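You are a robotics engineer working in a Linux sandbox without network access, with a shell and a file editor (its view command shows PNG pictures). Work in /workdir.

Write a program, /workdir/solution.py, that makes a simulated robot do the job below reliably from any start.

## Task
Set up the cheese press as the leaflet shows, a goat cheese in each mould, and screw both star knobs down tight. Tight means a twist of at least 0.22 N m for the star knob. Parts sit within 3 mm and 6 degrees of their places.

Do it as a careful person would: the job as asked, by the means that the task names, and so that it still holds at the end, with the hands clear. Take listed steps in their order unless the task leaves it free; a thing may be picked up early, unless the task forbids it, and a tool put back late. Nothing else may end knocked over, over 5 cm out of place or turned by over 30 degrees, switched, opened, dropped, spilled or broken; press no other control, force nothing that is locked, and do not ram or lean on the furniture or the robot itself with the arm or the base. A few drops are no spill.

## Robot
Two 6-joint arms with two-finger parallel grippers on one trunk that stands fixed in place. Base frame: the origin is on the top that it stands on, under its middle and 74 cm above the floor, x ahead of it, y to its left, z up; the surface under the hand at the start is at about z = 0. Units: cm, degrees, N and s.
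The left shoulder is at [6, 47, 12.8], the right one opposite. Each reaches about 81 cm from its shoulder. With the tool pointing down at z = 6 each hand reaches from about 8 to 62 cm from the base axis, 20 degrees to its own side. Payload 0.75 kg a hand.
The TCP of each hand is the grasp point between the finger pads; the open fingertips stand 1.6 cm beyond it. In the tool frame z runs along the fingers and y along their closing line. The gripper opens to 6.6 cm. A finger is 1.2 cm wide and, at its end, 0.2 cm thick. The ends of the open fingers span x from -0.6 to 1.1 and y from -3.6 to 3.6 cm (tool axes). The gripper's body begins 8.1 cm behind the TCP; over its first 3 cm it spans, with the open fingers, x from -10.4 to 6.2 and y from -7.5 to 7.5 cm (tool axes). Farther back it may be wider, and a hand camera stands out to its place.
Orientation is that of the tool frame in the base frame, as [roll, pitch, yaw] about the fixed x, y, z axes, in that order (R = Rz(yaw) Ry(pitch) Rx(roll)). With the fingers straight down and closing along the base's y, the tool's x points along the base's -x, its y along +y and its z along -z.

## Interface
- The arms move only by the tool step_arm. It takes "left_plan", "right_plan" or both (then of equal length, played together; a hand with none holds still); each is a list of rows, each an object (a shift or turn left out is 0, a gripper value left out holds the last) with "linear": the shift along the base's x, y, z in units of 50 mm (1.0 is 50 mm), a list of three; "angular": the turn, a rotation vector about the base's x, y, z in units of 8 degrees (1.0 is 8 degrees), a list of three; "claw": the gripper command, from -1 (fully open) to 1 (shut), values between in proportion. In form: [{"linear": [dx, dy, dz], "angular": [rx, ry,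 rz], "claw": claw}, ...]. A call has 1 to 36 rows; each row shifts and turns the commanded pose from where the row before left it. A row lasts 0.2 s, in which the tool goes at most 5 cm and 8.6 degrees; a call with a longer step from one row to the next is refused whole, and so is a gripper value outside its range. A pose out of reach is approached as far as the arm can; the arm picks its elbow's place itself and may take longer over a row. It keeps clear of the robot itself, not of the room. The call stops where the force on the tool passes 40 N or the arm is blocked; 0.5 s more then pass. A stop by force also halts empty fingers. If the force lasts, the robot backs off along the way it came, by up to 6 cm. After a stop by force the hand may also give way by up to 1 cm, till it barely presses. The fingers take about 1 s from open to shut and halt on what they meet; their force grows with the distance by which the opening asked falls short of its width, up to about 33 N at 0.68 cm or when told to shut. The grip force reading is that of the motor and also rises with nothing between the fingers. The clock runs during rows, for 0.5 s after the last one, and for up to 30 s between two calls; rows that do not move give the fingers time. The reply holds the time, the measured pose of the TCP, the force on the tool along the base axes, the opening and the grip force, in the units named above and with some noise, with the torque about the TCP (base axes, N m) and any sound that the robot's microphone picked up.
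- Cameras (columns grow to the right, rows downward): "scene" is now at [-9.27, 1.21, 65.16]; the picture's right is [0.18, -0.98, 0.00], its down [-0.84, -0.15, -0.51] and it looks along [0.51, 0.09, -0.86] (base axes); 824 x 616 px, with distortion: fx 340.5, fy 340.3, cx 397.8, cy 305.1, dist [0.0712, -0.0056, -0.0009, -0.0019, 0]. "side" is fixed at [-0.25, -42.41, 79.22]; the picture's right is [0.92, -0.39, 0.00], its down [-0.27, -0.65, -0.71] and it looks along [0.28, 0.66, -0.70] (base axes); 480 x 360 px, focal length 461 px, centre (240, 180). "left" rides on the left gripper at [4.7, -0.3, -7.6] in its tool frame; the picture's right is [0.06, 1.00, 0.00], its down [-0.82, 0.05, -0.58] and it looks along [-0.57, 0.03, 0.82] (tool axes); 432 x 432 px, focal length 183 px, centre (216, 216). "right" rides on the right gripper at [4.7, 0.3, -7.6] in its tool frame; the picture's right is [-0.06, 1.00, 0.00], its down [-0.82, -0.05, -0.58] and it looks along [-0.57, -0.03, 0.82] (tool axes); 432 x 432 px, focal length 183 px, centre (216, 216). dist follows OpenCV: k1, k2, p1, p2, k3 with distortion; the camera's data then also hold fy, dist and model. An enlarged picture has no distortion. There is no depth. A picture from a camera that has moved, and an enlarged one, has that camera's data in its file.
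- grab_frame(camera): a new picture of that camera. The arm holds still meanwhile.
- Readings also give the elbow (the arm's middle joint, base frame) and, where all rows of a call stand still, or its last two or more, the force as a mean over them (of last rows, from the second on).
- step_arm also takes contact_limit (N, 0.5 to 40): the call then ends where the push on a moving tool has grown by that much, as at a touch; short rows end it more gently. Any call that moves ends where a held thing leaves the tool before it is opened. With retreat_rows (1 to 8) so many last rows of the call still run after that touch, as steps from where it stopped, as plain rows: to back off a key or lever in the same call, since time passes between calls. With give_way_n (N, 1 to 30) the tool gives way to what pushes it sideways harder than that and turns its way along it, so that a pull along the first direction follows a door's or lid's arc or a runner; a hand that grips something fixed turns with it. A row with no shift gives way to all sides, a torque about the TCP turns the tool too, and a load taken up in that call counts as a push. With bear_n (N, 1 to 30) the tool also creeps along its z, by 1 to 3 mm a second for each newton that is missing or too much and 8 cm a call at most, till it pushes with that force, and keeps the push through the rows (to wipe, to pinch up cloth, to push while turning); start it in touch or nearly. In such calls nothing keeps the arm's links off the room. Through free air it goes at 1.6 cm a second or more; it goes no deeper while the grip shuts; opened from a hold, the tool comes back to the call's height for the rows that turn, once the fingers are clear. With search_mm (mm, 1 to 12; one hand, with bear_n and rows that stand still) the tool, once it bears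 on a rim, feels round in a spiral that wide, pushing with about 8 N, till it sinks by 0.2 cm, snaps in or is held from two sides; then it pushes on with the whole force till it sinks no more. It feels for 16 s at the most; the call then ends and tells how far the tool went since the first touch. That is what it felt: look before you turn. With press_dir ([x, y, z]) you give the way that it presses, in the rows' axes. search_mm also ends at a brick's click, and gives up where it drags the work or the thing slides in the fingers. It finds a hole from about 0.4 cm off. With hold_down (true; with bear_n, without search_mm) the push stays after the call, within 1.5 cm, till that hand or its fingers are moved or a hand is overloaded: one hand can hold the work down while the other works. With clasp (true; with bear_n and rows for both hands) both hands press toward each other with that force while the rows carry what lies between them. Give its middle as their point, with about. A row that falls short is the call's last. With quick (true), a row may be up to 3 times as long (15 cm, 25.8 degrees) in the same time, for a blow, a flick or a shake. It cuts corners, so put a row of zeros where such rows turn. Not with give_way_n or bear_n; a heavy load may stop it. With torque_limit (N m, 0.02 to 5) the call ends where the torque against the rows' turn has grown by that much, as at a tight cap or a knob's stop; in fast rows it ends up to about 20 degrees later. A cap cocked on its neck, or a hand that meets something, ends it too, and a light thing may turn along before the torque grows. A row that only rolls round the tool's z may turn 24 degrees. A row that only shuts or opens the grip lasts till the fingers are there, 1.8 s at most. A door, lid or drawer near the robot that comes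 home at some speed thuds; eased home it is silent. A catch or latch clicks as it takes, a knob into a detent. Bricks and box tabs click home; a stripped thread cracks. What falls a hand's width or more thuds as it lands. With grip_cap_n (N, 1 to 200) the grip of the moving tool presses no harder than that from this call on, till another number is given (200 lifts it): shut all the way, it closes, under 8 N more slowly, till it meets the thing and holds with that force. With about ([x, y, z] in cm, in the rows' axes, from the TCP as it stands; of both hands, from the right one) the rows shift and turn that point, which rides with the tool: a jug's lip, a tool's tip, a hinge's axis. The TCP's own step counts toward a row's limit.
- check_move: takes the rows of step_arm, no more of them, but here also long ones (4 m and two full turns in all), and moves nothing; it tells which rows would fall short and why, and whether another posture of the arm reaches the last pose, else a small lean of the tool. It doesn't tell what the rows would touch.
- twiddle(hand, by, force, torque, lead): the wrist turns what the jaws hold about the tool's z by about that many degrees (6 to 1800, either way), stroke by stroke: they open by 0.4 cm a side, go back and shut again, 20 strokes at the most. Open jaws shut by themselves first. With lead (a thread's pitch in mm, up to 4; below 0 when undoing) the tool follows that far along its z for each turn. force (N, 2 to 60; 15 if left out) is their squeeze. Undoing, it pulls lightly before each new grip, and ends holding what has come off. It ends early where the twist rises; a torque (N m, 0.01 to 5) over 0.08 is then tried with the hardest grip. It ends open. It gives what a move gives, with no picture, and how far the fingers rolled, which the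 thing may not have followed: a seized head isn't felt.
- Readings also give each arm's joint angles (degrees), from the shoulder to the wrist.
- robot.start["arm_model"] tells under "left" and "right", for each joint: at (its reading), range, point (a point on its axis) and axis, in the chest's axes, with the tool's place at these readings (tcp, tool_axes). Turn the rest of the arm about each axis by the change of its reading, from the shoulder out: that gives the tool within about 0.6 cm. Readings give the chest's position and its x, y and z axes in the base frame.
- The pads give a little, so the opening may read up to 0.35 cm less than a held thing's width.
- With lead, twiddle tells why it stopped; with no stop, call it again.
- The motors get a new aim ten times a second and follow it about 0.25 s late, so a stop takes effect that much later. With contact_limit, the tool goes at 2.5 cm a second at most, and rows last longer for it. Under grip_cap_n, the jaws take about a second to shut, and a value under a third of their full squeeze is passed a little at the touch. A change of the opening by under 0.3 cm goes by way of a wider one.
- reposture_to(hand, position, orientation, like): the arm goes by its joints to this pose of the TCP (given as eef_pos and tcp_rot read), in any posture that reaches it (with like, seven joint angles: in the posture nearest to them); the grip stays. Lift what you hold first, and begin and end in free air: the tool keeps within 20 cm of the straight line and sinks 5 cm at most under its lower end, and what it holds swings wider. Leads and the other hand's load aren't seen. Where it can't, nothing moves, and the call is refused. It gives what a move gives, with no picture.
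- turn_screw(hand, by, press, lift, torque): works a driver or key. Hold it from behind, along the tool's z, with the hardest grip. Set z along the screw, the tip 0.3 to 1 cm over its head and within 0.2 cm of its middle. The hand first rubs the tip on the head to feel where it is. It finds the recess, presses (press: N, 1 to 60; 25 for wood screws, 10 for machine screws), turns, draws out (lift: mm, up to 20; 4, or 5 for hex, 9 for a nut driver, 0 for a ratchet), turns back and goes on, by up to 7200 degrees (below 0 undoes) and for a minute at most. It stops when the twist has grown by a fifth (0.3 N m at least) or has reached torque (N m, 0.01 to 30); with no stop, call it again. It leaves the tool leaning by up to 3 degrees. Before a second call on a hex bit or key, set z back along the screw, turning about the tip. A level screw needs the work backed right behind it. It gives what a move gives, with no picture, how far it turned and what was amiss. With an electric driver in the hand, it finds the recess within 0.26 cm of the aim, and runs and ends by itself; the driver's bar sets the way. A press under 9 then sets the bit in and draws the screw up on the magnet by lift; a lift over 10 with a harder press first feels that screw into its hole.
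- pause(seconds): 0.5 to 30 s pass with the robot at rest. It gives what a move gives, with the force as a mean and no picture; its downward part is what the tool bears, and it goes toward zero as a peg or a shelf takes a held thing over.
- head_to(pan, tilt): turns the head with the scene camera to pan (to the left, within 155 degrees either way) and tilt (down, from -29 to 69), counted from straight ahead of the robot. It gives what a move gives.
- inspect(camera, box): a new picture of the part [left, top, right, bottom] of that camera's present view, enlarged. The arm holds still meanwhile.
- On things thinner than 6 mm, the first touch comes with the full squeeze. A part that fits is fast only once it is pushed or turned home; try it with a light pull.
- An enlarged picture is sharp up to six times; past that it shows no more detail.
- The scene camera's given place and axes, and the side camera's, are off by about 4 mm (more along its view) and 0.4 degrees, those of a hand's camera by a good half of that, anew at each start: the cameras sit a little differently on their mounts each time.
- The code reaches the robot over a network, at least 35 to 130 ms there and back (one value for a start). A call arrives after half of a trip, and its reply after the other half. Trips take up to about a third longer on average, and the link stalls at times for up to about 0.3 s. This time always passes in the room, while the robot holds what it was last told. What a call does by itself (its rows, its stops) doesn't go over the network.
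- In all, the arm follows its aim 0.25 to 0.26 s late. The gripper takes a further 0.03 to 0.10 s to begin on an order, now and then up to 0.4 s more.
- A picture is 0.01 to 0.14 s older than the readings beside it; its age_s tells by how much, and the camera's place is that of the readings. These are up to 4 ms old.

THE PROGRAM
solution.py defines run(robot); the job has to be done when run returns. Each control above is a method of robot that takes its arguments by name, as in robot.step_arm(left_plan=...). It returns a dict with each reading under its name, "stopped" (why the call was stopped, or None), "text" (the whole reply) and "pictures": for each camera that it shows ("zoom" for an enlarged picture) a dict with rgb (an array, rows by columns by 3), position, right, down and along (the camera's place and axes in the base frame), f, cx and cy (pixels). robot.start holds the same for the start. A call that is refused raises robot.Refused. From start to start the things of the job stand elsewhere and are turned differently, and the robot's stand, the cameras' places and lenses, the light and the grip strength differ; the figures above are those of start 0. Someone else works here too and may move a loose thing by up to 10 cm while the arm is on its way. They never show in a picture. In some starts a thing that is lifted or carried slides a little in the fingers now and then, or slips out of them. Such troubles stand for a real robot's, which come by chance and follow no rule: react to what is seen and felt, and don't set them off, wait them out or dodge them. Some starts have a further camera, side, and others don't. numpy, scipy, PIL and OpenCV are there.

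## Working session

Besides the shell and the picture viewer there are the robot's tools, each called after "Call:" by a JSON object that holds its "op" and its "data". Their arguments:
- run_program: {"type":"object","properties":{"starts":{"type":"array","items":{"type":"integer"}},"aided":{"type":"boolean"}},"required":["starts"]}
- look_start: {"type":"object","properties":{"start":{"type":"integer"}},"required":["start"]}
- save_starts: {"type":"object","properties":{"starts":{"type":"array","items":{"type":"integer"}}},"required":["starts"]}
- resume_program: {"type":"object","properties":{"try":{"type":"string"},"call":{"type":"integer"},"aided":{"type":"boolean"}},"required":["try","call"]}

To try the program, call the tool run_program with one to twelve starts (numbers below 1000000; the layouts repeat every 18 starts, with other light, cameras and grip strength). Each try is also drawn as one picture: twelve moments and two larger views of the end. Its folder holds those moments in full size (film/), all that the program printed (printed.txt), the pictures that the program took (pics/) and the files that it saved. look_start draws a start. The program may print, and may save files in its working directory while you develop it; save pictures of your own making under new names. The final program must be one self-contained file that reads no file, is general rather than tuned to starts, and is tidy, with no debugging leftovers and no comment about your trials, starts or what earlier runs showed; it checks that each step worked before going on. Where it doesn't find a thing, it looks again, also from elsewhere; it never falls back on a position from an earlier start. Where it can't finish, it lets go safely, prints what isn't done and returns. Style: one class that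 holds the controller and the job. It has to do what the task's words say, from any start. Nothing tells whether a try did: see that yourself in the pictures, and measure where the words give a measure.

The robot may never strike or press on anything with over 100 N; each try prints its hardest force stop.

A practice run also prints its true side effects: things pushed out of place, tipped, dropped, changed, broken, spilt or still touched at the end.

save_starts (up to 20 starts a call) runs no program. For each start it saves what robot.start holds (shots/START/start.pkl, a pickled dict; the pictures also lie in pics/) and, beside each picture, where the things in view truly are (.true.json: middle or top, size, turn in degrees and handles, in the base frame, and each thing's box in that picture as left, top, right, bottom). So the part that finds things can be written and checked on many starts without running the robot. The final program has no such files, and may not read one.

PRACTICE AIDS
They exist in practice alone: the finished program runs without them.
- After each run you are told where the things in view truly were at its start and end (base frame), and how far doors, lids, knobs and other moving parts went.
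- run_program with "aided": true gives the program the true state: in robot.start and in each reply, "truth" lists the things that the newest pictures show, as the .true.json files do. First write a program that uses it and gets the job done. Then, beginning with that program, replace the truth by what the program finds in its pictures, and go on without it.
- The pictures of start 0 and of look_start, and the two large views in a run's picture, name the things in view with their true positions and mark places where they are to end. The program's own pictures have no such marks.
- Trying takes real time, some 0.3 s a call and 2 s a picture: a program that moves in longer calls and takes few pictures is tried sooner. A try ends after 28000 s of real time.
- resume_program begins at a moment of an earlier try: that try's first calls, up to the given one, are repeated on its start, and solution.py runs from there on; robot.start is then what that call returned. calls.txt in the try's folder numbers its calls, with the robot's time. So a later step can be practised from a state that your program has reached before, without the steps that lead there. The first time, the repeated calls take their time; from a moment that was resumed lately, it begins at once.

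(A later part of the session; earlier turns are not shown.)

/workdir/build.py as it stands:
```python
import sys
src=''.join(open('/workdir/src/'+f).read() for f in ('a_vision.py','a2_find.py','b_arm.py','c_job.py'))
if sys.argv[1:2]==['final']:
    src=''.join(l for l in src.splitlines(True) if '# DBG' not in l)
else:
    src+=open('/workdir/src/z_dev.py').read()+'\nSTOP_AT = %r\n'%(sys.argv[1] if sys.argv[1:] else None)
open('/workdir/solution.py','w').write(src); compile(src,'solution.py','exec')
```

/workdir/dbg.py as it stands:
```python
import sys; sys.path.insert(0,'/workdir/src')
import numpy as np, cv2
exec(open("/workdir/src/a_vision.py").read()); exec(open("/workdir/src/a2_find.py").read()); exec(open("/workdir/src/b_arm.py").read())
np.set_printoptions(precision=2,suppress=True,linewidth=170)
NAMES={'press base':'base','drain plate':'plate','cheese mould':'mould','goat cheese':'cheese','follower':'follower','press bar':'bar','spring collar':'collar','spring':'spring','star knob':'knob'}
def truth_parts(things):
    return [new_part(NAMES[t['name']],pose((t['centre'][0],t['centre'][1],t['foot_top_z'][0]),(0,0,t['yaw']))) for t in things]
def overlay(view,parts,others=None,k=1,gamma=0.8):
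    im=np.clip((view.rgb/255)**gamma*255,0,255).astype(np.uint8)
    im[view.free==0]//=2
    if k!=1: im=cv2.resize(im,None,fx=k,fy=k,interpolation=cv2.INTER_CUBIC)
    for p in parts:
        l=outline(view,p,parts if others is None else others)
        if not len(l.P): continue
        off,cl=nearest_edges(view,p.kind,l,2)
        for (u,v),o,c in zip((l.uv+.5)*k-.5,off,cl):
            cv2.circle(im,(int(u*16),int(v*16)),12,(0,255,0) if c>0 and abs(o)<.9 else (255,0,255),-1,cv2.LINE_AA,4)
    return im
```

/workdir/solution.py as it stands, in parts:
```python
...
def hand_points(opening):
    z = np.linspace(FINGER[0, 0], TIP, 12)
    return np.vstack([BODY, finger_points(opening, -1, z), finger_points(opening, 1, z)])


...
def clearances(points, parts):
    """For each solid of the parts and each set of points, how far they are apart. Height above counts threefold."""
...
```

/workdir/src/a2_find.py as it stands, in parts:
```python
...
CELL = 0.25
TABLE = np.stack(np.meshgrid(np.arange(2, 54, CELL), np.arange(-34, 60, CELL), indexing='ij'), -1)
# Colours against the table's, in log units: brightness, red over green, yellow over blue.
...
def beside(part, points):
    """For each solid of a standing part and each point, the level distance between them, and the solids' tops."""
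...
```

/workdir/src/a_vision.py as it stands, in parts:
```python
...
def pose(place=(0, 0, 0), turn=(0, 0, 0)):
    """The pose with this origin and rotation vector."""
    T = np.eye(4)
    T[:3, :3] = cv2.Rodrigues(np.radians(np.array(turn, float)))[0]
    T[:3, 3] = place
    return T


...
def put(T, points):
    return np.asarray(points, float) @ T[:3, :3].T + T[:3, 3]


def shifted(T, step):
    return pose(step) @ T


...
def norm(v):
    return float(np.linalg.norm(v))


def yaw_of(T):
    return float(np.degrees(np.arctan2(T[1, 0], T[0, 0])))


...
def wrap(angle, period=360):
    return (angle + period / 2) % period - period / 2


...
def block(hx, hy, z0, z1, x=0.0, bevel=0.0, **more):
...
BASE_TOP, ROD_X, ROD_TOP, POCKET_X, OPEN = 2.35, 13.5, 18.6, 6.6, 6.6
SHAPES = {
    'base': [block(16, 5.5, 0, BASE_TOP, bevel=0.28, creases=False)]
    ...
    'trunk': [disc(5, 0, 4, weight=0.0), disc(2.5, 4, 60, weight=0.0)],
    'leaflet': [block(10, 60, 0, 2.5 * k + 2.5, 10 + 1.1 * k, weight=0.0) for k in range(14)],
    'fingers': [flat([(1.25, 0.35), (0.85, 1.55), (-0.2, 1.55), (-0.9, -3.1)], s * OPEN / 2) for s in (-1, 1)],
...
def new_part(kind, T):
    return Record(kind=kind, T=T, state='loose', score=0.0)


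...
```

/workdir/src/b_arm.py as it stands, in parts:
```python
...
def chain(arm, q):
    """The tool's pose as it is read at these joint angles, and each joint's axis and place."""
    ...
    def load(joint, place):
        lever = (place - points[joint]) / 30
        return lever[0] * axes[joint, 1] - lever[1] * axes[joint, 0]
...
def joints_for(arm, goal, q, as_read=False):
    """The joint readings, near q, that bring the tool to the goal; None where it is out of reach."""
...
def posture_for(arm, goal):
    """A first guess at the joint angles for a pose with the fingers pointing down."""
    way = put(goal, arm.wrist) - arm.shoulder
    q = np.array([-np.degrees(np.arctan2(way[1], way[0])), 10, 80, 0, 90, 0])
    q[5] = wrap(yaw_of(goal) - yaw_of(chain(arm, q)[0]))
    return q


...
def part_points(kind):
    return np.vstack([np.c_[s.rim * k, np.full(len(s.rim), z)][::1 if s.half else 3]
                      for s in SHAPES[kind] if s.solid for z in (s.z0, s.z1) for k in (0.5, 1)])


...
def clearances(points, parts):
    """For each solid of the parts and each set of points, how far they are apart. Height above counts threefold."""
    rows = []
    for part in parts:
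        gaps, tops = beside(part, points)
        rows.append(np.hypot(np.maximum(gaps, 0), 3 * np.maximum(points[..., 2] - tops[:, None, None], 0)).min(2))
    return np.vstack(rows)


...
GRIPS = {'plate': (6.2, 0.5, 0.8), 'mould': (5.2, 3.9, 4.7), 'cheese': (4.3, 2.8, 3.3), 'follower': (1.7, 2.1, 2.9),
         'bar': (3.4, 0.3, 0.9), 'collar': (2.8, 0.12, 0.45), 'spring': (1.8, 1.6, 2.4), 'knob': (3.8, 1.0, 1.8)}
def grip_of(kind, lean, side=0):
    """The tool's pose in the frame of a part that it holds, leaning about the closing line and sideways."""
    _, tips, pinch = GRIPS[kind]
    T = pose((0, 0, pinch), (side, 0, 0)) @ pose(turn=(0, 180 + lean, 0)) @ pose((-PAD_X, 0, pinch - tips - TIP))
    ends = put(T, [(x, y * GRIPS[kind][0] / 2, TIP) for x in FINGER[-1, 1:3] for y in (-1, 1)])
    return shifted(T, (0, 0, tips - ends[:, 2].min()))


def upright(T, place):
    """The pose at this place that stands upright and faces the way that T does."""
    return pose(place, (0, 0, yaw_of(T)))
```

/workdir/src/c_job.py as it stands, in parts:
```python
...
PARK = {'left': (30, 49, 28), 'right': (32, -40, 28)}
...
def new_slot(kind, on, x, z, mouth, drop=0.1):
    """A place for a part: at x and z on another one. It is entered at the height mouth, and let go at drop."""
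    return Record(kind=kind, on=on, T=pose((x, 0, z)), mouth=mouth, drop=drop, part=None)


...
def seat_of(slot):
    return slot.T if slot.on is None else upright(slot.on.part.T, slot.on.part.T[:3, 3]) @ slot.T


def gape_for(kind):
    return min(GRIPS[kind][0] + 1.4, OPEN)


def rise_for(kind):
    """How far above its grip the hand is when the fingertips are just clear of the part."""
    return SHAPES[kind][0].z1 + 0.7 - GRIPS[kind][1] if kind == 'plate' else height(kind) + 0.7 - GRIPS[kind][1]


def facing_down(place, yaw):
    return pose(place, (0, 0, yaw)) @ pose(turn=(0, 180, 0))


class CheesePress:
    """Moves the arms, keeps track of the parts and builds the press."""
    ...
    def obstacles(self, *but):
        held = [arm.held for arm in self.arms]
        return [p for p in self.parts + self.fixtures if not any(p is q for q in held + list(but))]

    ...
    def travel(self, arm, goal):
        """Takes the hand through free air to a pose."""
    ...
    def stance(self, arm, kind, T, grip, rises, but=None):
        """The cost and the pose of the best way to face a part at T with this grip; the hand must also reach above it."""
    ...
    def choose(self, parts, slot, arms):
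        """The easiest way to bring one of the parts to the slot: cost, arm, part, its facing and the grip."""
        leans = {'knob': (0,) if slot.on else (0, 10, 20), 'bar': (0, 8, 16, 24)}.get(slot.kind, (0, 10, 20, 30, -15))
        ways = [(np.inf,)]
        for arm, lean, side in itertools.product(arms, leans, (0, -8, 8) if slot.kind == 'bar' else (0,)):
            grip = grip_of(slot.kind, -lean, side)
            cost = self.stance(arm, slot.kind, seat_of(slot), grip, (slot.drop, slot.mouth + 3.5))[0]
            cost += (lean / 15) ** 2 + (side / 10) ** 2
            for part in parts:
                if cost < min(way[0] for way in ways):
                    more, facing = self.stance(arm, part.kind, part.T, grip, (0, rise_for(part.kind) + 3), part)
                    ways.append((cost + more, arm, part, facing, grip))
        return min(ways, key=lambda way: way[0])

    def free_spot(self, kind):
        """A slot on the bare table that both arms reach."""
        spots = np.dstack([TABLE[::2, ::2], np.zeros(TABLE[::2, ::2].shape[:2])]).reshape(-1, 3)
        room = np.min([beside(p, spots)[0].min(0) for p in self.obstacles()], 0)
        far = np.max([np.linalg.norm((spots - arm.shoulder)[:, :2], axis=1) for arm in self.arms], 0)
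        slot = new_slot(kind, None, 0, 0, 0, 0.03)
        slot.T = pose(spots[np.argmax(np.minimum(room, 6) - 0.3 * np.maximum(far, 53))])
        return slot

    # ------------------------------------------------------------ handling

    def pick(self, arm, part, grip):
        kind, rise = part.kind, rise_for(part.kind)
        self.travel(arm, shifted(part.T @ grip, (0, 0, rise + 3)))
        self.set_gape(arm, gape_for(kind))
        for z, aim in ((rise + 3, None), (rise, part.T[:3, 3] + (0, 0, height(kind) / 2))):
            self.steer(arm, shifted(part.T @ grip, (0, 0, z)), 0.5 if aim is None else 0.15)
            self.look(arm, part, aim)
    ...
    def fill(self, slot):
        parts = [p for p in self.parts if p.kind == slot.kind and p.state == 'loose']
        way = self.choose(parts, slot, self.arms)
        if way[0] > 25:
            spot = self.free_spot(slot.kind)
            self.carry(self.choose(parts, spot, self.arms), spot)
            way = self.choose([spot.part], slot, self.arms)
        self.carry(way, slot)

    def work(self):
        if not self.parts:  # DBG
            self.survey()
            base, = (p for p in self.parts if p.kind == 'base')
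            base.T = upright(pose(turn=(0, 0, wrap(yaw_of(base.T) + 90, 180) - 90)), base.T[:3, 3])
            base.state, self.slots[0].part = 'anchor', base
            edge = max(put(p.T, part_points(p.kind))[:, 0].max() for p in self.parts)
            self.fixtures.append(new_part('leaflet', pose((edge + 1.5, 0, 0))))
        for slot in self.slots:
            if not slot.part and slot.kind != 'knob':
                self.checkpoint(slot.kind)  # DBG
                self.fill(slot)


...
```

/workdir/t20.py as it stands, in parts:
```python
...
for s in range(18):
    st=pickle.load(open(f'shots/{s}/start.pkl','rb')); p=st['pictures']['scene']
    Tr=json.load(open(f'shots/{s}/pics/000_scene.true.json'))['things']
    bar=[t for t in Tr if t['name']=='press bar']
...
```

View /workdir/pics/a.png

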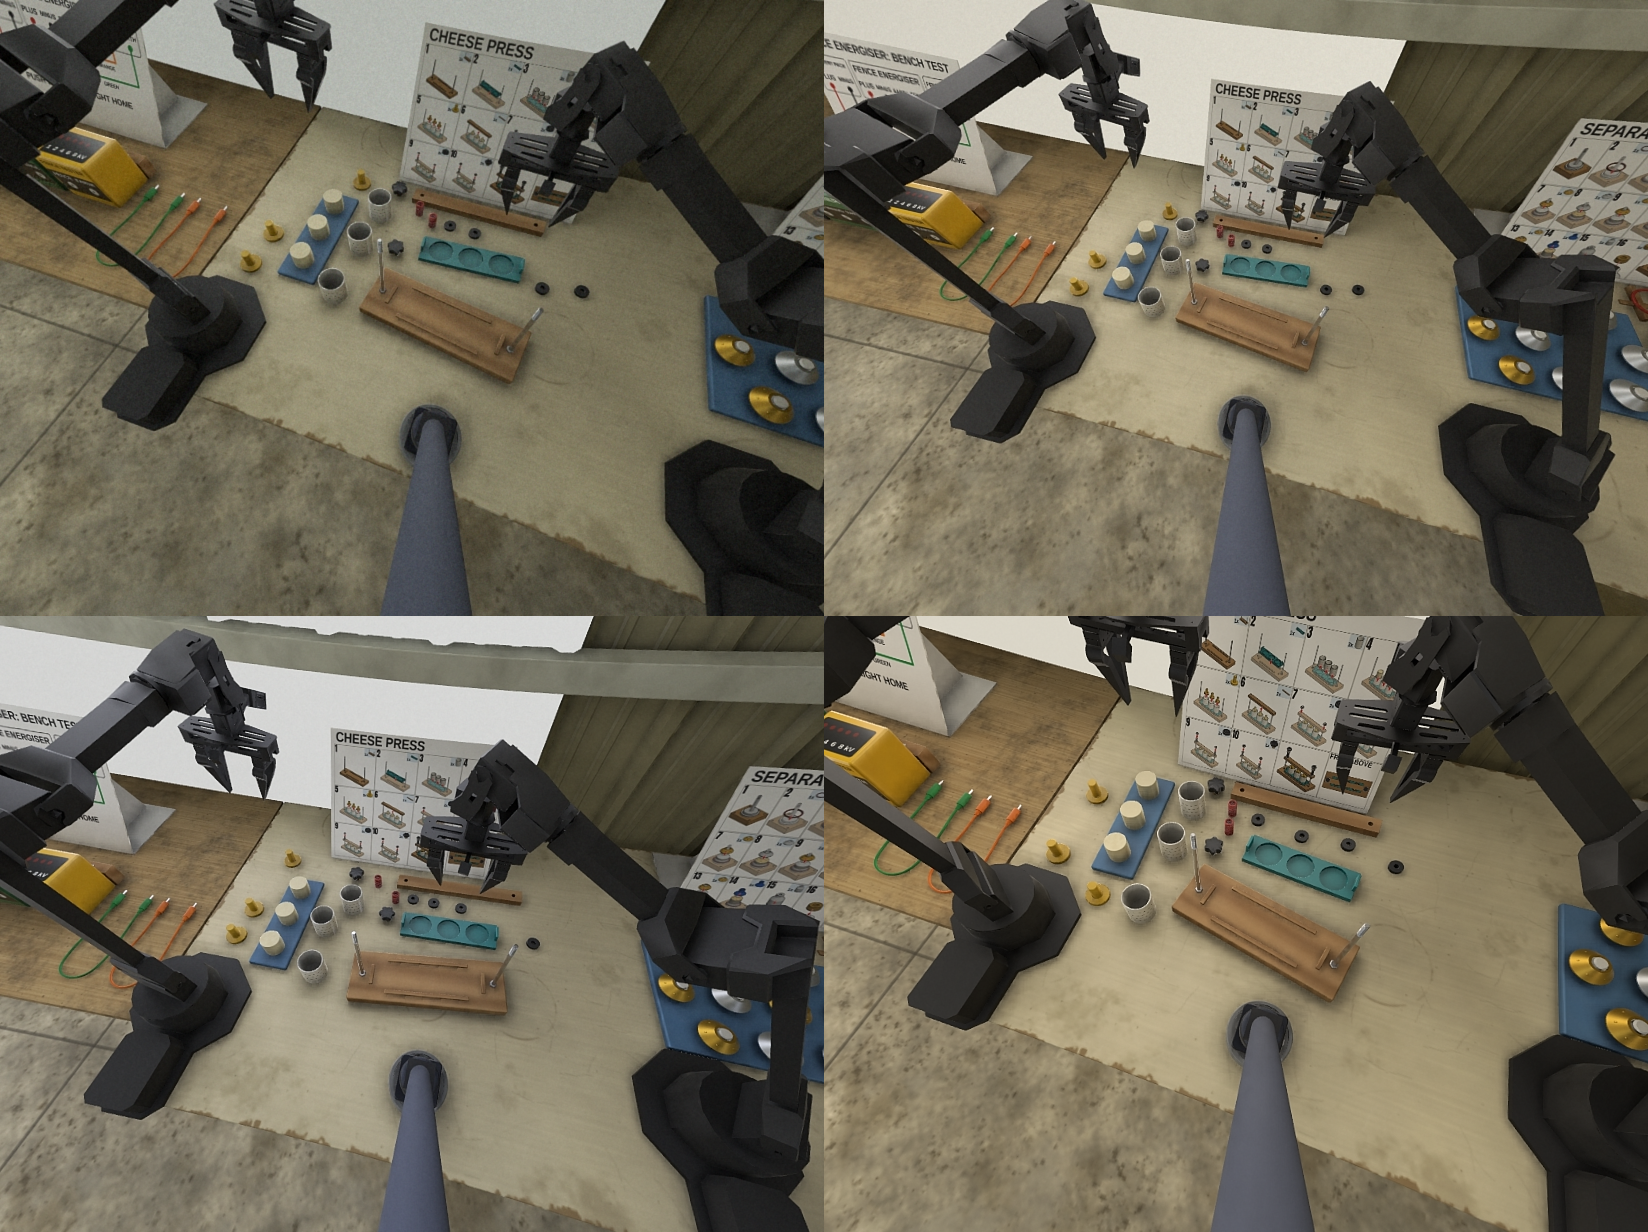

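```bash
cd /workdir && python3 - <<'E'
def sub(f,a,b):
    s=open(f).read(); assert a in s,(f,a); open(f,'w').write(s.replace(a,b))
sub('src/a2_find.py','np.arange(2, 54, CELL)','np.arange(0, 60, CELL)')
sub('src/a_vision.py',"""[block(10, 60, 0, 2.5 * k + 2.5, 10 + 1.1 * k, weight=0.0) for k in range(14)]""",
 """[block(10, 60, 0, z1, 10 + 0.5 * z0, weight=0.0) for z0, z1 in zip(STAIRS, STAIRS[1:])]""")
sub('src/a_vision.py',"SHAPES = {","STAIRS = [0, 2, 4, 6, 7, 8, 9, 10, 11, 12, 14, 16, 19, 23, 28, 35]\nSHAPES = {")
sub('src/b_arm.py',"""    q = np.array([-np.degrees(np.arctan2(way[1], way[0])), 10, 80, 0, 90, 0])
    q[5] = wrap(yaw_of(goal) - yaw_of(chain(arm, q)[0]))
""","""    heading = np.degrees(np.arctan2(way[1], way[0]))
    q = np.array([heading * arm.axes[0, 2], 10, 80, 0, 90, wrap(yaw_of(goal) - heading - 180) * -arm.axes[0, 2]])
""")
sub('src/b_arm.py',"""        rows.append(np.hypot(np.maximum(gaps, 0), 3 * np.maximum(points[..., 2] - tops[:, None, None], 0)).min(2))
""","""        room = np.hypot(np.maximum(gaps, 0), 3 * np.maximum(points[..., 2] - tops[:, None, None], 0)).min(2)
        rows.append(room.min(0) if part.kind == 'leaflet' else room)
""")
sub('src/c_job.py','edge + 1.5','edge + 1.3')
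s=open('src/c_job.py').read()
a=s.index('    def free_spot'); b=s.index('    # ------------------------------------------------------------ handling')
s=s[:a]+'''    def free_spot(self, kind):
        """A slot on the bare table where both hands have room."""
        spots = np.insert(TABLE[::6, ::6].reshape(-1, 2), 2, 0, axis=1)
        room = np.min([beside(p, spots)[0].min(0) for p in self.obstacles()], 0)
        far = np.max([np.linalg.norm((spots - arm.shoulder)[:, :2], axis=1) for arm in self.arms], 0)
        costs = np.maximum(6 - room, 0) + 0.3 * np.maximum(far, 53) + 99 * (room < 2.6)
        best = np.argsort(costs)[:20]
        for k, arm in itertools.product(best, self.arms):
            costs[k] += self.stance(arm, kind, pose(spots[k]), grip_of(kind, 0), (0, 5))[0]
        slot = new_slot(kind, None, 0, 0, 0, 0.03)
        slot.T = pose(spots[best[costs[best].argmin()]])
        return slot

'''+s[b:]
s=s.replace("(0, -8, 8) if slot.kind == 'bar'","(0, -5, 5, -9, 9) if slot.kind == 'bar'").replace("(0, 8, 16, 24)}","(0, 8, 16, 24, 32)}")
s=s.replace("""        if way[0] > 25:
            spot = self.free_spot(slot.kind)
            self.carry(self.choose(parts, spot, self.arms), spot)
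            way = self.choose([spot.part], slot, self.arms)
""","""        if way[0] > 5 and slot.kind not in ('bar', 'plate'):
            spot = self.free_spot(slot.kind)
            first = self.choose(parts, spot, self.arms)
            second = self.choose([new_part(slot.kind, spot.T)], slot, self.arms)
            if max(first[0], second[0]) + 2 < way[0]:
                self.carry(first, spot)
                way = self.choose([spot.part], slot, self.arms)
""")
open('src/c_job.py','w').write(s)
E
python3 build.py; cat > t19.py <<'E'
import pickle,time,sys,json
exec(open('solution.py').read())
from dbg import NAMES
F=pickle.load(open('t12.pkl','rb'))
for s in (3,8,9,17,16,10,7):
    st=pickle.load(open(f'shots/{s}/start.pkl','rb'))
    J=CheesePress(Record(start=st)); J.log=lambda *a: print(*a); J.checkpoint=lambda t:0
    J.parts=F[s] if s in F else [new_part(NAMES[t['name']],pose((t['centre'][0],t['centre'][1],t['foot_top_z'][0]),(0,0,t['yaw']))) for t in json.load(open(f'shots/{s}/pics/000_scene.true.json'))['things']]
    base,=(p for p in J.parts if p.kind=='base'); base.T=upright(pose(turn=(0,0,wrap(yaw_of(base.T)+90,180)-90)),base.T[:3,3]); base.state,J.slots[0].part='anchor',base
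    edge=max(put(p.T,part_points(p.kind))[:,0].max() for p in J.parts); J.fixtures.append(new_part('leaflet',pose((edge+1.3,0,0))))
    print('start',s)
    def carry(way,slot):
        c,arm,part,f,grip=way; part.T=f
        r=[]
        for o in J.arms: o.q=joints_for(o,facing_down(PARK[o.name],0),posture_for(o,facing_down(PARK[o.name],0)))
        def play(arm,path): arm.q=path[-1]; r.append(len(path))
        J.play=play
        try:
            J.travel(arm,shifted(f@grip,(0,0,rise_for(part.kind)+3))); arm.held,arm.grip=part,grip; arm.q=joints_for(arm,shifted(f@grip,(0,0,2.5)),arm.q)
            g=J.stance(arm,part.kind,seat_of(slot),grip,(slot.drop,slot.mouth+3.5))[1]
            J.travel(arm,shifted(g@grip,(0,0,slot.mouth+3.5)))
        except Mishap as e: r.append(e)
        arm.held=None
        print('  %-8s %5.1f %-5s'%(slot.kind,c,arm.name),part.T[:2,3],'yaw %.0f->%.0f'%(yaw_of(f),yaw_of(g)),(grip[:3,2]).round(2),'' if slot.on else seat_of(slot)[:2,3],r,arm.q.round())
        part.T=seat_of(slot); part.state='set' if slot.on else 'loose'; slot.part=part
    J.carry=carry
    for slot in J.slots[1:]:
        if any(p.kind==slot.kind and p.state=='loose' for p in J.parts): J.fill(slot)
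E
python3 t19.py | grep -v -E "mould|cheese" 
```

```text
start 3
  plate      0.5 left  [33.81  0.53] yaw -87->-108 [ 0.17  0.   -0.98]  [24, 13] [ 72.  15.  99.   7.  58. -39.]
  follower   0.4 left  [30.41 47.46] yaw 0->-78 [ 0.17  0.   -0.98]  [16, 30] [79. 21. 75. -0. 74.  1.]
  follower   0.0 left  [39.93 49.25] yaw 0->-78 [ 0.  0. -1.]  [12, 30] [74. 17. 81. -0. 82. -3.]
  follower   0.0 left  [20.33 45.51] yaw 15->-78 [ 0.  0. -1.]  [19, 26] [69.  7. 95. -0. 78. -9.]Traceback (most recent call last):
  File "/workdir/t19.py", line 28, in <module>
    if any(p.kind==slot.kind and p.state=='loose' for p in J.parts): J.fill(slot)
                                                                     ~~~~~~^^^^^^
  File "<string>", line 1141, in fill
  File "/workdir/t19.py", line 13, in carry
    c,arm,part,f,grip=way; part.T=f
    ^^^^^^^^^^^^^^^^^
ValueError: not enough values to unpack (expected 5, got 1)
```

```bash
cd /workdir && cat > t21.py <<'E'
import pickle,time,sys,json
exec(open('solution.py').read())
F=pickle.load(open('t12.pkl','rb')); s=3
st=pickle.load(open(f'shots/{s}/start.pkl','rb'))
J=CheesePress(Record(start=st)); J.parts=F[s]
edge=max(put(p.T,part_points(p.kind))[:,0].max() for p in J.parts); J.fixtures.append(new_part('leaflet',pose((edge+1.3,0,0))))
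bar,=(p for p in J.parts if p.kind=='bar'); print(edge,bar.T[:3,3],yaw_of(bar.T))
for lean in (0,8,16,24):
  for side in (0,5,9):
    T=bar.T@pose(turn=(0,0,180))@grip_of('bar',-lean,side); P=put(T,hand_points(4.8))[None]
    print(lean,side,[(p.kind,clearances(P,[p]).min().round(2),hand_points(4.8)[np.argmin(clearances(P[0][:,None],[p]).min(0))]) for p in J.obstacles(bar) if clearances(P,[p]).min()<1.5], norm(put(T,J.arms[0].wrist)+(0,0,5)-J.arms[0].shoulder))
E
python3 t21.py
```

```text
48.89859887954873 [47.09  2.04  0.  ] 89.58234073854355
0 0 [('collar', np.float64(1.45), array([ 0.9 , -2.62,  1.55])), ('leaflet', np.float64(0.0), array([-0.54,  3.18, -0.08]))] 62.69925574283873
0 5 [('collar', np.float64(1.35), array([ 1.16, -2.9 ,  0.74])), ('leaflet', np.float64(0.23), array([1.16, 2.9 , 0.74]))] 61.525162745598585
0 9 [('collar', np.float64(1.22), array([ 1.16, -2.9 ,  0.74])), ('leaflet', np.float64(0.27), array([1.16, 2.9 , 0.74]))] 60.58749226652425
8 0 [('collar', np.float64(1.47), array([ 1.16, -2.9 ,  0.74])), ('leaflet', np.float64(0.0), array([ 2.45,  7.4 , -7.4 ]))] 60.62461911688642
8 5 [('collar', np.float64(1.28), array([ 1.16, -2.9 ,  0.74])), ('leaflet', np.float64(0.22), array([1.16, 2.9 , 0.74]))] 59.41891989212048
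8 9 [('collar', np.float64(1.19), array([ 1.16, -2.9 ,  0.74])), ('leaflet', np.float64(0.25), array([1.16, 2.9 , 0.74]))] 58.45470159497158
16 0 [('collar', np.float64(1.36), array([ 1.16, -2.9 ,  0.74])), ('leaflet', np.float64(0.0), array([ 1.47,  7.4 , -7.4 ]))] 58.55853172385282
16 5 [('collar', np.float64(1.22), array([ 1.16, -2.9 ,  0.74])), ('leaflet', np.float64(0.21), array([1.16, 2.9 , 0.74]))] 57.343345189561354
16 9 [('collar', np.float64(1.17), array([ 1.16, -2.9 ,  0.74])), ('leaflet', np.float64(0.23), array([1.16, 2.9 , 0.74]))] 56.370548183197634
24 0 [('collar', np.float64(1.25), array([ 1.16, -2.9 ,  0.74])), ('leaflet', np.float64(0.0), array([ 0.49,  7.4 , -7.4 ]))] 56.543339186062
24 5 [('collar', np.float64(1.16), array([ 1.16, -2.9 ,  0.74])), ('leaflet', np.float64(0.0), array([ 1.41,  3.18, -0.08]))] 55.34352039253303
24 9 [('collar', np.float64(1.17), array([ 1.16, -2.9 ,  0.74])), ('leaflet', np.float64(0.21), array([1.16, 2.9 , 0.74]))] 54.38246710525782
```

```bash
cd /workdir && cat > sub.py <<'E'
def sub(f,a,b,n=1):
    f='/workdir/src/'+f
    s=open(f).read(); assert s.count(a)>=1,(f,a); assert n is None or s.count(a)==n,(s.count(a),a); open(f,'w').write(s.replace(a,b))
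def cut(f,a,b,new):
    f='/workdir/src/'+f
    s=open(f).read(); i=s.index(a); j=s.index(b,i) if b else len(s); open(f,'w').write(s[:i]+new+s[j:])
E
python3 - <<'E'
from sub import *
sub('a_vision.py',"STAIRS = [0, 2, 4, 6, 7, 8, 9, 10, 11, 12, 14, 16, 19, 23, 28, 35]","STAIRS = [*range(13), 14, 16, 19, 23, 28, 35]")
sub('c_job.py',"min(GRIPS[kind][0] + 1.4, OPEN)","min(GRIPS[kind][0] + (0.9 if kind == 'bar' else 1.4), OPEN)")
E
python3 build.py; python3 t19.py | grep -v -E "cheese|via.*False" 
```

```text
start 3
  plate      0.5 left  [33.81  0.53] yaw -87->-108 [ 0.17  0.   -0.98]  [24, 13] [ 72.  15.  99.   7.  58. -39.]
  mould      0.4 left  [36.71 26.28] yaw -30->-63 [ 0.17  0.   -0.98]  [17, 19] [80. 22. 79. -3. 69. 18.]
  mould      0.0 left  [26.63 27.21] yaw -30->-78 [ 0.  0. -1.]  [20, 19] [74. 18. 86. -0. 76. -3.]
  mould      0.0 left  [18.63 26.28] yaw -30->-78 [ 0.  0. -1.]  [25, 18] [ 69.   8. 100.  -0.  72.  -9.]
  follower   0.4 left  [30.41 47.46] yaw 0->-78 [ 0.17  0.   -0.98]  [16, 30] [79. 21. 75. -0. 74.  1.]
  follower   0.0 left  [39.93 49.25] yaw 0->-78 [ 0.  0. -1.]  [12, 30] [74. 17. 81. -0. 82. -3.]
  follower   0.0 left  [20.33 45.51] yaw 15->-78 [ 0.  0. -1.]  [19, 26] [69.  7. 95. -0. 78. -9.]
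  bar        5.4 left  [47.09  2.04] yaw -90->-108 [ 0.28  0.08 -0.96]  [27, 20] [ 72.   5.  83.   5.  76. -37.]
  collar     1.4 right [ 37.57 -15.03] yaw 45->72 [ 0.  0. -1.]  [17, 15] [79.  8. 78.  0. 94.  6.]
  collar     1.5 left  [41.8 10.9] yaw -60->-108 [ 0.  0. -1.]  [22, 17] [ 62.  -5.  93.  -0.  91. -46.]
  spring     0.2 left  [40.69 15.6 ] yaw -75->-90 [ 0.  0. -1.] [28.5  0.5] [19, 11] [ 64.  37.  66.  -0.  77. -26.]
  spring     1.7 right [28.5  0.5] yaw 75->72 [ 0.17  0.   -0.98]  [20, 14] [79.  1. 84. -1. 85.  7.]
  spring     1.2 left  [41.48 20.02] yaw -30->-63 [ 0.  0. -1.]  [18, 13] [62. -4. 90. -0. 94. -1.]
  collar     1.3 right [41.36 -2.45] yaw 45->72 [ 0.17  0.   -0.98]  [23, 17] [79.  1. 88. -1. 82.  7.]
  collar     1.1 left  [41.76  3.5 ] yaw -45->-63 [ 0.17  0.   -0.98]  [24, 21] [ 61. -11. 101.   0.  80.  -1.]
  knob       0.2 left  [34.35 18.94] yaw -70->-60 [ 0.  0. -1.] [28.5  0.5] [20, 16] [64. 37. 67. -0. 76.  4.]
  knob       0.5 right [28.5  0.5] yaw 60->72 [ 0.  0. -1.]  [22, 14] [79.  8. 76.  0. 96.  6.]
  knob       1.9 left  [46.94 23.73] yaw -146->-48 [ 0.  0. -1.]  [19, 23] [61. -4. 92.  0. 93. 14.]
start 8
  plate      0.5 left  [33.01  0.33] yaw -94->-74 [ 0.17  0.   -0.98]  [24, 23] [76. 16. 98. -0. 57.  2.]
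  mould      0.5 left  [25.56 26.68] yaw -45->-119 [ 0.17  0.   -0.98]  [21, 25] [ 73.  28.  70.   7.  75. -47.]
  mould      0.0 left  [16.82 26.15] yaw -60->-104 [ 0.  0. -1.]  [26, 23] [ 76.  20.  83.  -0.  77. -28.]
  mould      0.0 left  [34.51 26.58] yaw -30->-104 [ 0.  0. -1.]  [17, 19] [ 77.   8. 100.  -0.  72. -27.]
  follower   0.5 left  [28.89 45.42] yaw 0->-74 [ 0.17  0.   -0.98]  [17, 29] [76. 25. 69. -0. 76.  2.]
  follower   0.0 left  [37.21 49.92] yaw 0->-74 [ 0.  0. -1.]  [10, 31] [76. 19. 78. -0. 83.  2.]
  follower   0.0 left  [20.45 46.75] yaw 0->-104 [ 0.  0. -1.]  [19, 30] [ 77.   6.  96.  -0.  78. -27.]
  bar        5.7 left  [46.59 -0.17] yaw -91->-74 [ 0.28  0.08 -0.96]  [29, 20] [79.  7. 80. -6. 77.  5.]
  collar     1.4 right [ 29.57 -20.88] yaw 45->106 [ 0.  0. -1.]  [14, 16] [ 69.   9.  76.  -0.  94. -37.]
  collar     1.4 left  [40.4   9.81] yaw -60->-74 [ 0.  0. -1.]  [22, 18] [77. -8. 97.  0. 91.  3.]
  spring     0.4 left  [39.69 15.53] yaw -45->-90 [ 0.  0. -1.] [30.   0.5] [19, 11] [ 63.  38.  64.  -0.  78. -27.]
  spring     1.7 right [30.   0.5] yaw 60->76 [ 0.17  0.   -0.98]  [20, 14] [68.  2. 83.  1. 85. -8.]
  spring     1.2 left  [43.19 20.72] yaw -45->-74 [ 0.  0. -1.]  [18, 17] [77. -8. 94.  0. 94.  3.]
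  collar     1.4 right [40.73 -1.46] yaw 60->76 [ 0.17  0.   -0.98]  [23, 17] [68.  2. 86.  1. 82. -8.]
  collar     0.8 left  [40.32  3.66] yaw -45->-74 [ 0.17  0.   -0.98]  [23, 21] [ 77. -15. 105.  -1.  81.   3.]
  knob       0.3 left  [33.05 19.29] yaw -47->-60 [ 0.  0. -1.] [30.   0.5] [20, 18] [63. 39. 64.  0. 77.  3.]
  knob       0.8 right [30.   0.5] yaw 60->46 [ 0.  0. -1.]  [22, 14] [69.  9. 74.  0. 96. 22.]
  knob       0.0 left  [43.79 28.72] yaw -75->-74 [ 0.  0. -1.]  [17, 20] [77. -8. 96.  0. 93.  3.]
start 9
  plate      0.7 right [33.62 -1.6 ] yaw 88->85 [ 0.17  0.   -0.98]  [20, 19] [ 73.  36.  65.   2.  70. -12.]
  mould      0.4 left  [36.15 26.34] yaw -30->-50 [ 0.17  0.   -0.98]  [17, 17] [75. 23. 78. -4. 70. 26.]
  mould      0.0 left  [ 8.95 16.31] yaw -90->-65 [ 0.  0. -1.]  [33, 17] [70. 18. 86.  0. 76.  5.]
  mould      0.0 left  [27.27 26.68] yaw -75->-65 [ 0.  0. -1.]  [20, 18] [ 66.   7. 101.   0.  72.   1.]
  follower   0.4 left  [29.03 48.49] yaw 0->-80 [ 0.17  0.   -0.98]  [17, 29] [73. 22. 74.  1. 74. -7.]
  follower   0.0 left  [20.04 50.49] yaw 15->-65 [ 0.  0. -1.]  [19, 32] [70. 17. 82.  0. 82.  5.]
  follower   0.1 left  [46.38 42.54] yaw -60->-65 [ 0.  0. -1.]  [15, 23] [66.  5. 97.  0. 78.  1.]
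  bar        4.9 left  [47.42  0.56] yaw -92->-95 [ 0.28  0.15 -0.95]  [27, 20] [ 71.   3.  86.  -2.  73. -25.]
  collar     1.4 right [ 37.89 -16.25] yaw 45->85 [ 0.  0. -1.]  [17, 12] [ 71.  13.  72.  -0.  96. -15.]
  collar     1.4 left  [40.38 10.01] yaw -60->-95 [ 0.  0. -1.]  [22, 18] [ 60.  -7.  96.  -0.  91. -35.]
  spring     0.0 left  [38.79 14.74] yaw -60->-105 [ 0.  0. -1.] [9. 5.] [20, 17] [ 86.  19.  96.  -0.  65. -19.]
  spring     1.8 right [9. 5.] yaw 60->85 [ 0.  0. -1.]  [27, 12] [ 71.  13.  68.  -0.  99. -15.]
  spring     1.2 left  [37.69 19.  ] yaw -30->-65 [ 0.  0. -1.]  [19, 12] [60. -7. 93. -0. 94. -5.]
  collar     1.6 right [40.47 -0.9 ] yaw 60->70 [ 0.17  0.   -0.98]  [23, 16] [71.  5. 82. -0. 83.  0.]
  collar     0.8 left  [41.06  4.43] yaw -45->-65 [ 0.17  0.   -0.98]  [23, 21] [ 59. -14. 104.   1.  81.  -6.]
    via 7 45 True
  knob       0.7 left  [32.   18.52] yaw -13->180 [ 0.  0. -1.] [9.  6.5] [21, 37] [ 86.  16. 102.  -0.  62. -94.]
  knob       1.0 right [9.  6.5] yaw 60->85 [ 0.  0. -1.]  [28, 13] [ 71.  13.  70.  -0.  98. -15.]
  knob       0.2 left  [46.03 24.8 ] yaw -102->-35 [ 0.  0. -1.]  [19, 17] [59. -7. 95.  0. 93. 25.]
start 17
  plate      0.6 right [33.47 -1.12] yaw 92->89 [ 0.17  0.   -0.98]  [20, 9] [ 70.  27.  80.   4.  64. -20.]
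  mould      1.2 left  [40.61 25.59] yaw -30->-46 [ 0.17  0.   -0.98]  [16, 20] [75. 35. 59. -5. 78. 29.]
  mould      0.0 left  [28.02 26.65] yaw -30->-61 [ 0.  0. -1.]  [19, 23] [71. 28. 70.  0. 82. 10.]
  mould      0.0 left  [20.67 22.22] yaw -30->-61 [ 0.  0. -1.]  [26, 21] [68. 16. 89.  0. 75.  7.]
  follower   1.6 left  [27.09 48.04] yaw 0->-76 [ 0.17  0.   -0.98]  [18, 35] [73. 34. 55.  1. 82. -3.]
  follower   0.2 left  [33.98 51.19] yaw 15->-46 [ 0.  0. -1.]  [11, 30] [70. 27. 66.  0. 88. 25.]
  follower   0.0 left  [19.93 49.88] yaw -15->-61 [ 0.  0. -1.]  [19, 31] [68. 14. 85.  0. 81.  7.]
  bar        4.1 left  [46.57  4.95] yaw -90->-91 [ 0.28  0.08 -0.96]  [25, 16] [ 70.  14.  71.   1.  79. -21.]
  collar     1.4 right [ 32.96 -17.92] yaw 45->89 [ 0.  0. -1.]  [14, 12] [ 65.   5.  82.  -0.  93. -24.]
  collar     1.4 left  [39.52 18.87] yaw -45->-91 [ 0.  0. -1.]  [18, 11] [ 63.   1.  87.  -0.  92. -27.]
  spring     0.0 left  [34.63 25.37] yaw -30->-120 [ 0.  0. -1.] [10.5  3.5] [17, 22] [ 84.  21.  92.  -0.  67. -36.]
  spring     1.4 right [10.5  3.5] yaw 60->59 [ 0.  0. -1.]  [27, 14] [65.  5. 79.  0. 96.  6.]
  spring     1.2 left  [30.46 20.6 ] yaw -15->-61 [ 0.  0. -1.]  [21, 13] [63.  1. 84.  0. 95.  2.]
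  collar     1.9 right [41.34 -0.64] yaw 60->59 [ 0.17  0.   -0.98]  [24, 19] [66. -2. 91. -1. 81.  7.]
  collar     0.8 left  [40.79  4.07] yaw -45->-61 [ 0.17  0.   -0.98]  [23, 18] [63. -6. 95. -0. 81.  3.]
  knob       0.1 left  [31.73 13.7 ] yaw -20->-120 [ 0.  0. -1.] [10.5  3.5] [22, 20] [ 84.  22.  93.  -0.  66. -36.]
  knob       0.1 right [10.5  3.5] yaw 60->89 [ 0.  0. -1.]  [28, 14] [ 65.   5.  80.  -0.  95. -24.]
  knob       1.9 left  [45.56 32.39] yaw -94->-91 [ 0.  0. -1.]  [17, 19] [ 63.   1.  85.  -0.  94. -27.]
start 16
  plate      0.8 left  [38.7  2.5] yaw -86->-98 [ 0.17  0.   -0.98]  [23, 13] [ 68.  18.  94.   6.  59. -33.]
  mould      0.5 left  [44.3 25.8] yaw -30->-53 [ 0.17  0.   -0.98]  [15, 19] [75. 27. 71. -4. 72. 23.]
  mould      0.0 left  [33.9 26.3] yaw -40->-68 [ 0.  0. -1.]  [17, 17] [70. 22. 80.  0. 78.  2.]
  mould      0.0 left  [21.  26.9] yaw -39->-68 [ 0.  0. -1.]  [23, 18] [66. 11. 95. -0. 73. -2.]
  follower   0.6 left  [30.3 46.1] yaw 2->-68 [ 0.17  0.   -0.98]  [16, 29] [74. 26. 67. -1. 77.  6.]
  follower   0.0 left  [21.4 46.6] yaw -4->-68 [ 0.  0. -1.]  [19, 29] [70. 21. 75.  0. 84.  2.]
  follower   1.0 left  [51.7 33.4] yaw -51->22 [ 0.17  0.   -0.98]  [18, 25] [ 70.   9.  92. -10.  79.  94.]
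  bar        6.0 left  [52.   4.5] yaw -90->-98 [ 0.28  0.15 -0.95]  [27, 20] [ 70.   7.  80.  -0.  75. -29.]
  collar     1.4 right [ 36.5 -13.4] yaw 49->82 [ 0.  0. -1.]  [17, 11] [ 70.   9.  77.  -0.  94. -12.]
  collar     3.4 left  [46.   3.4] yaw -44->-98 [ 0.34  0.   -0.94]  [23, 21] [ 51. -12. 104.  15.  75. -49.]
  spring     0.3 left  [45.1 13.3] yaw -71->-105 [ 0.  0. -1.] [10.5  5. ] [23, 19] [ 84.  19.  96.  -0.  65. -21.]
  spring     1.7 right [10.5  5. ] yaw 60->67 [ 0.17  0.   -0.98]  [27, 14] [70.  2. 84. -1. 85.  3.]
  collar     0.3 right [ 38.5 -21.1] yaw 46->67 [ 0.  0. -1.]  [15, 14] [70.  9. 77.  0. 94.  3.]
start 10
  plate      0.6 left  [34.1  0.3] yaw -91->-98 [ 0.17  0.   -0.98]  [24, 13] [ 70.  16.  97.   6.  58. -31.]
  mould      0.4 left  [35.4 25.3] yaw -36->-53 [ 0.17  0.   -0.98]  [17, 17] [76. 25. 75. -4. 71. 25.]
  mould      0.0 left  [16.1 25.5] yaw -86->-68 [ 0.  0. -1.]  [27, 24] [72. 20. 83. -0. 77.  4.]
  mould      0.0 left  [26.9 25.7] yaw -67->-68 [ 0.  0. -1.]  [20, 19] [67.  9. 99. -0. 72. -1.]
  follower   0.5 left  [37.8 49. ] yaw 2->-68 [ 0.17  0.   -0.98]  [12, 30] [75. 23. 71. -1. 75.  8.]
  follower   0.0 left  [28.1 45.4] yaw 2->-68 [ 0.  0. -1.]  [15, 26] [72. 18. 79. -0. 83.  4.]
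  follower   2.4 left  [10.4 35.1] yaw -76->-68 [-0.26  0.   -0.97]  [29, 27] [67. 18. 81. -0. 96. -1.]
  bar        5.4 left  [47.5  3.3] yaw -90->-98 [ 0.28  0.08 -0.96]  [27, 20] [ 70.   6.  82.   3.  76. -29.]
  collar     1.4 right [ 34.9 -20. ] yaw 38->82 [ 0.  0. -1.]  [14, 13] [ 73.   9.  77.  -0.  94. -10.]
  collar     2.4 left  [42.3  3.6] yaw -55->-98 [ 0.17  0.   -0.98]  [24, 21] [ 57. -11. 100.   7.  83. -41.]
  spring     0.1 left  [43.1 14.6] yaw -46->-105 [ 0.  0. -1.] [9. 5.] [21, 20] [ 86.  19.  96.  -0.  65. -19.]
  spring     1.9 right [9. 5.] yaw 165->67 [ 0.  0. -1.]  [27, 15] [72.  9. 73. -0. 97.  5.]
  collar     0.3 right [ 29.7 -16.1] yaw 58->67 [ 0.  0. -1.]  [16, 13] [72.  9. 77. -0. 94.  5.]
start 7
  plate      0.5 left  [33.2  1.6] yaw -95->-103 [ 0.17  0.   -0.98]  [24, 11] [ 72.  15.  99.   6.  58. -34.]
  mould      0.4 left  [29.1 26.3] yaw -48->-58 [ 0.17  0.   -0.98]  [19, 20] [79. 23. 78. -4. 70. 22.]
  mould      0.0 left  [39.8 26.3] yaw -38->-73 [ 0.  0. -1.]  [16, 20] [74. 18. 85. -0. 77.  1.]
  mould      0.0 left  [14.7 26.8] yaw -89->-73 [ 0.  0. -1.]  [27, 18] [ 69.   8. 100.  -0.  72.  -4.]
  follower   0.4 left  [36.3 46.6] yaw -1->-73 [ 0.17  0.   -0.98]  [12, 29] [78. 22. 74. -1. 74.  5.]
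  follower   0.0 left  [20.5 47. ] yaw 0->-73 [ 0.  0. -1.]  [19, 29] [74. 17. 81. -0. 82.  1.]
  follower   0.0 left  [14.8 35.8] yaw -77->-73 [ 0.  0. -1.]  [23, 24] [69.  7. 96. -0. 78. -4.]
  bar        4.4 left  [47.   4.5] yaw -90->-103 [ 0.28  0.08 -0.96]  [26, 19] [ 72.   5.  83.   4.  76. -32.]
  collar     1.4 right [ 39.3 -15.7] yaw 47->77 [ 0.  0. -1.]  [17, 15] [77.  8. 78.  0. 94. -0.]
  collar     2.1 left  [40.5  3.2] yaw -56->-103 [ 0.17  0.   -0.98]  [23, 20] [ 58. -11. 100.   7.  83. -45.]
  spring     0.4 left  [36.8 17.4] yaw -44->-45 [ 0.17  0.   -0.98] [28.5 -1. ] [20, 14] [66. 32. 74. -4. 64. 23.]
  spring     1.5 right [28.5 -1. ] yaw 30->77 [ 0.  0. -1.]  [20, 13] [77.  8. 75.  0. 97. -0.]
  collar     0.7 right [41.5 -6.1] yaw 42->77 [ 0.17  0.   -0.98]  [20, 15] [77.  1. 88.  0. 82. -0.]
```

```bash
cd /workdir && python3 - <<'E'
from sub import *
sub('c_job.py',"0.3 * np.maximum(far, 53) + 99 * (room < 2.6)","0.3 * np.maximum(far, 53) + 99 * (room < 2.6)\n        costs += np.maximum(15 - np.linalg.norm(spots, axis=1), 0)")
E
python3 build.py follower
```

```text
(no output)
```

Call:
{"op": "run_program", "data": {"starts": [3,13], "aided": true}}

```text
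start 3: the program ran to its end; ended at 39 s after 27 calls; force stops 0; side effects: cp plate is still touched; picture: runs/009_start3/film.png
truly, at the start (base frame, cm): press base middle [17.5, 4.7, 9.4], turned -108.0 degrees; drain plate middle [33.5, 0.4, 1.5], turned -87.0 degrees; cheese mould middle [18.3, 26.1, 2.8], turned -88.0 degrees; goat cheese middle [20.5, 36.0, 3.1], turned -90.0 degrees; follower middle [20.0, 45.3, 2.0], turned -52.0 degrees; cheese mould middle [26.3, 27.0, 2.8], turned -85.0 degrees; goat cheese middle [28.5, 36.0, 3.1], turned -90.0 degrees; follower middle [30.0, 47.2, 2.0], turned -87.0 degrees; cheese mould middle [36.3, 26.1, 2.8], turned -96.0 degrees; goat cheese middle [36.5, 36.0, 3.1], turned -90.0 degrees; follower middle [39.5, 49.0, 2.0], turned -112.0 degrees; press bar middle [46.8, 1.9, 0.8], turned -90.0 degrees; spring collar middle [37.3, -15.2, 0.4], turned -95.0 degrees; spring collar middle [41.4, 3.4, 0.4], turned -99.0 degrees; spring middle [40.3, 15.4, 1.8], turned -86.0 degrees; spring collar middle [41.1, -2.6, 0.4], turned -104.0 degrees
truly, at the end (base frame, cm): press base middle [17.5, 4.7, 9.4], turned -108.0 degrees; drain plate middle [17.7, 4.6, 9.1], turned -107.0 degrees; cheese mould middle [18.3, 26.1, 2.8], turned -88.0 degrees; goat cheese middle [20.5, 36.0, 3.1], turned -90.0 degrees; follower middle [20.0, 45.3, 2.0], turned -52.0 degrees; cheese mould middle [26.3, 27.0, 2.8], turned -85.0 degrees; goat cheese middle [28.5, 36.0, 3.1], turned -90.0 degrees; follower middle [30.0, 47.2, 2.0], turned -87.0 degrees; cheese mould middle [36.3, 26.1, 2.8], turned -96.0 degrees; goat cheese middle [36.5, 36.0, 3.1], turned -90.0 degrees; follower middle [39.5,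 49.0, 2.0], turned -112.0 degrees; press bar middle [46.8, 1.9, 0.8], turned -90.0 degrees; spring collar middle [37.3, -15.2, 0.4], turned -95.0 degrees; spring collar middle [41.4, 3.4, 0.4], turned -99.0 degrees; spring middle [40.3, 15.4, 1.8], turned -86.0 degrees; spring collar middle [41.1, -2.6, 0.4], turned -104.0 degrees
late 6.14 22.4 [ 0.02  0.01 -0.05]
  25   34     in hand [ 0.01  0.03 -0.09 -0.18 -0.01  0.44] 0.96 315
  25   34    look left [ 0.01 -0.04  0.01  0.36  0.12  0.11] [0.87] col:0.97
  27   38     in hand [ 0.   -0.   -0.01  0.    0.07  0.03] 0.98 177
  27   38    look left [-0.01  0.19 -0.04  0.66  0.2  -0.31] [0.22, 0.23] bas:0.90
Traceback (most recent call last):
  File "solution.py", line 1244, in run
    job.work()
    ~~~~~~~~^^
  File "solution.py", line 1155, in work
    self.fill(slot)
    ~~~~~~~~~^^^^^^
  File "solution.py", line 1142, in fill
    self.carry(way, slot)
    ~~~~~~~~~~^^^^^^^^^^^
  File "solution.py", line 1124, in carry
    self.put_down(arm, slot)
    ~~~~~~~~~~~~~^^^^^^^^^^^
  File "solution.py", line 1088, in put_down
    self.look(arm)
    ~~~~~~~~~^^^^^
  File "solution.py", line 1000, in look
    raise Mishap(f'the {arm.name} camera does not show the parts as expected')
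<run_path>.Mishap: the left camera does not show the parts as expected

END 27 38.2

start 13: the program ran to its end; ended at 26 s after 22 calls; force stops 0; side effects: none; picture: runs/009_start13/film.png
truly, at the start (base frame, cm): press base middle [17.8, 5.7, 9.4], turned -94.0 degrees; drain plate middle [31.1, -4.6, 1.5], turned -84.0 degrees; cheese mould middle [14.5, 27.6, 2.8], turned -93.0 degrees; goat cheese middle [21.7, 36.6, 3.1], turned -91.0 degrees; follower middle [19.1, 49.1, 2.0], turned -125.0 degrees; cheese mould middle [23.7, 26.4, 2.8], turned -92.0 degrees; goat cheese middle [29.7, 36.4, 3.1], turned -91.0 degrees; follower middle [30.0, 46.7, 2.0], turned -87.0 degrees; cheese mould middle [35.6, 25.2, 2.8], turned -92.0 degrees; goat cheese middle [37.7, 36.2, 3.1], turned -91.0 degrees; follower middle [38.9, 46.2, 2.0], turned -74.0 degrees; press bar middle [47.0, 4.5, 0.8], turned -90.0 degrees; spring collar middle [41.4, -11.9, 0.4], turned -93.0 degrees; spring collar middle [39.6, 1.5, 0.4], turned -97.0 degrees; spring middle [31.1, 11.7, 1.8], turned -114.0 degrees; spring collar middle [41.6, -3.9, 0.4], turned -83.0 degrees
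truly, at the end (base frame, cm): press base middle [17.8, 5.7, 9.4], turned -94.0 degrees; drain plate middle [31.4, -10.0, 1.5], turned -84.0 degrees; cheese mould middle [14.5, 27.6, 2.8], turned -93.0 degrees; goat cheese middle [21.7, 36.6, 3.1], turned -91.0 degrees; follower middle [19.1, 49.1, 2.0], turned -125.0 degrees; cheese mould middle [23.7, 26.4, 2.8], turned -92.0 degrees; goat cheese middle [29.7, 36.4, 3.1], turned -91.0 degrees; follower middle [30.0, 46.7, 2.0], turned -87.0 degrees; cheese mould middle [35.6, 25.2, 2.8], turned -92.0 degrees; goat cheese middle [37.7, 36.2, 3.1], turned -91.0 degrees; follower middle [38.9, 46.2, 2.0], turned -74.0 degrees; press bar middle [47.0, 4.5, 0.8], turned -90.0 degrees; spring collar middle [41.4, -11.9, 0.4], turned -93.0 degrees; spring collar middle [39.6, 1.5, 0.4], turned -97.0 degrees; spring middle [31.1, 11.7, 1.8], turned -114.0 degrees; spring collar middle [41.6, -3.9, 0.4], turned -83.0 degrees
 spr:0.68 spr:0.66 kno:0.64 kno:0.62 col:0.92 [-0.3   1.14  0.28]
  17   23     steer 1 miss 0.14
  19   23    look right [ 0.11 -0.04  0.04 -0.01  0.05  0.09] [0.64] bas:0.92 *pla:0.66 boa:0.82 mou:0.60 mou:0.61 mou:0.65 che:0.91 che:0.93 che:0.83 fol:0.00 fol:0.19 spr:0.67 spr:0.58 kno:0.62 kno:0.42 col:0.94 [ 0.07 -0.02  0.13]
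  21   25     steer 2 miss 0.05
  22   26       lower 0.87 [-0.01  0.22  0.2   0.62 -0.13 -0.06]
Traceback (most recent call last):
  File "solution.py", line 1244, in run
    job.work()
    ~~~~~~~~^^
  File "solution.py", line 1155, in work
    self.fill(slot)
    ~~~~~~~~~^^^^^^
  File "solution.py", line 1142, in fill
    self.carry(way, slot)
    ~~~~~~~~~~^^^^^^^^^^^
  File "solution.py", line 1122, in carry
    self.pick(arm, part, grip)
    ~~~~~~~~~^^^^^^^^^^^^^^^^^
  File "solution.py", line 1066, in pick
    raise Mishap(f'the fingers did not get down beside the {kind}')
<run_path>.Mishap: the fingers did not get down beside the plate

END 22 26.1
```

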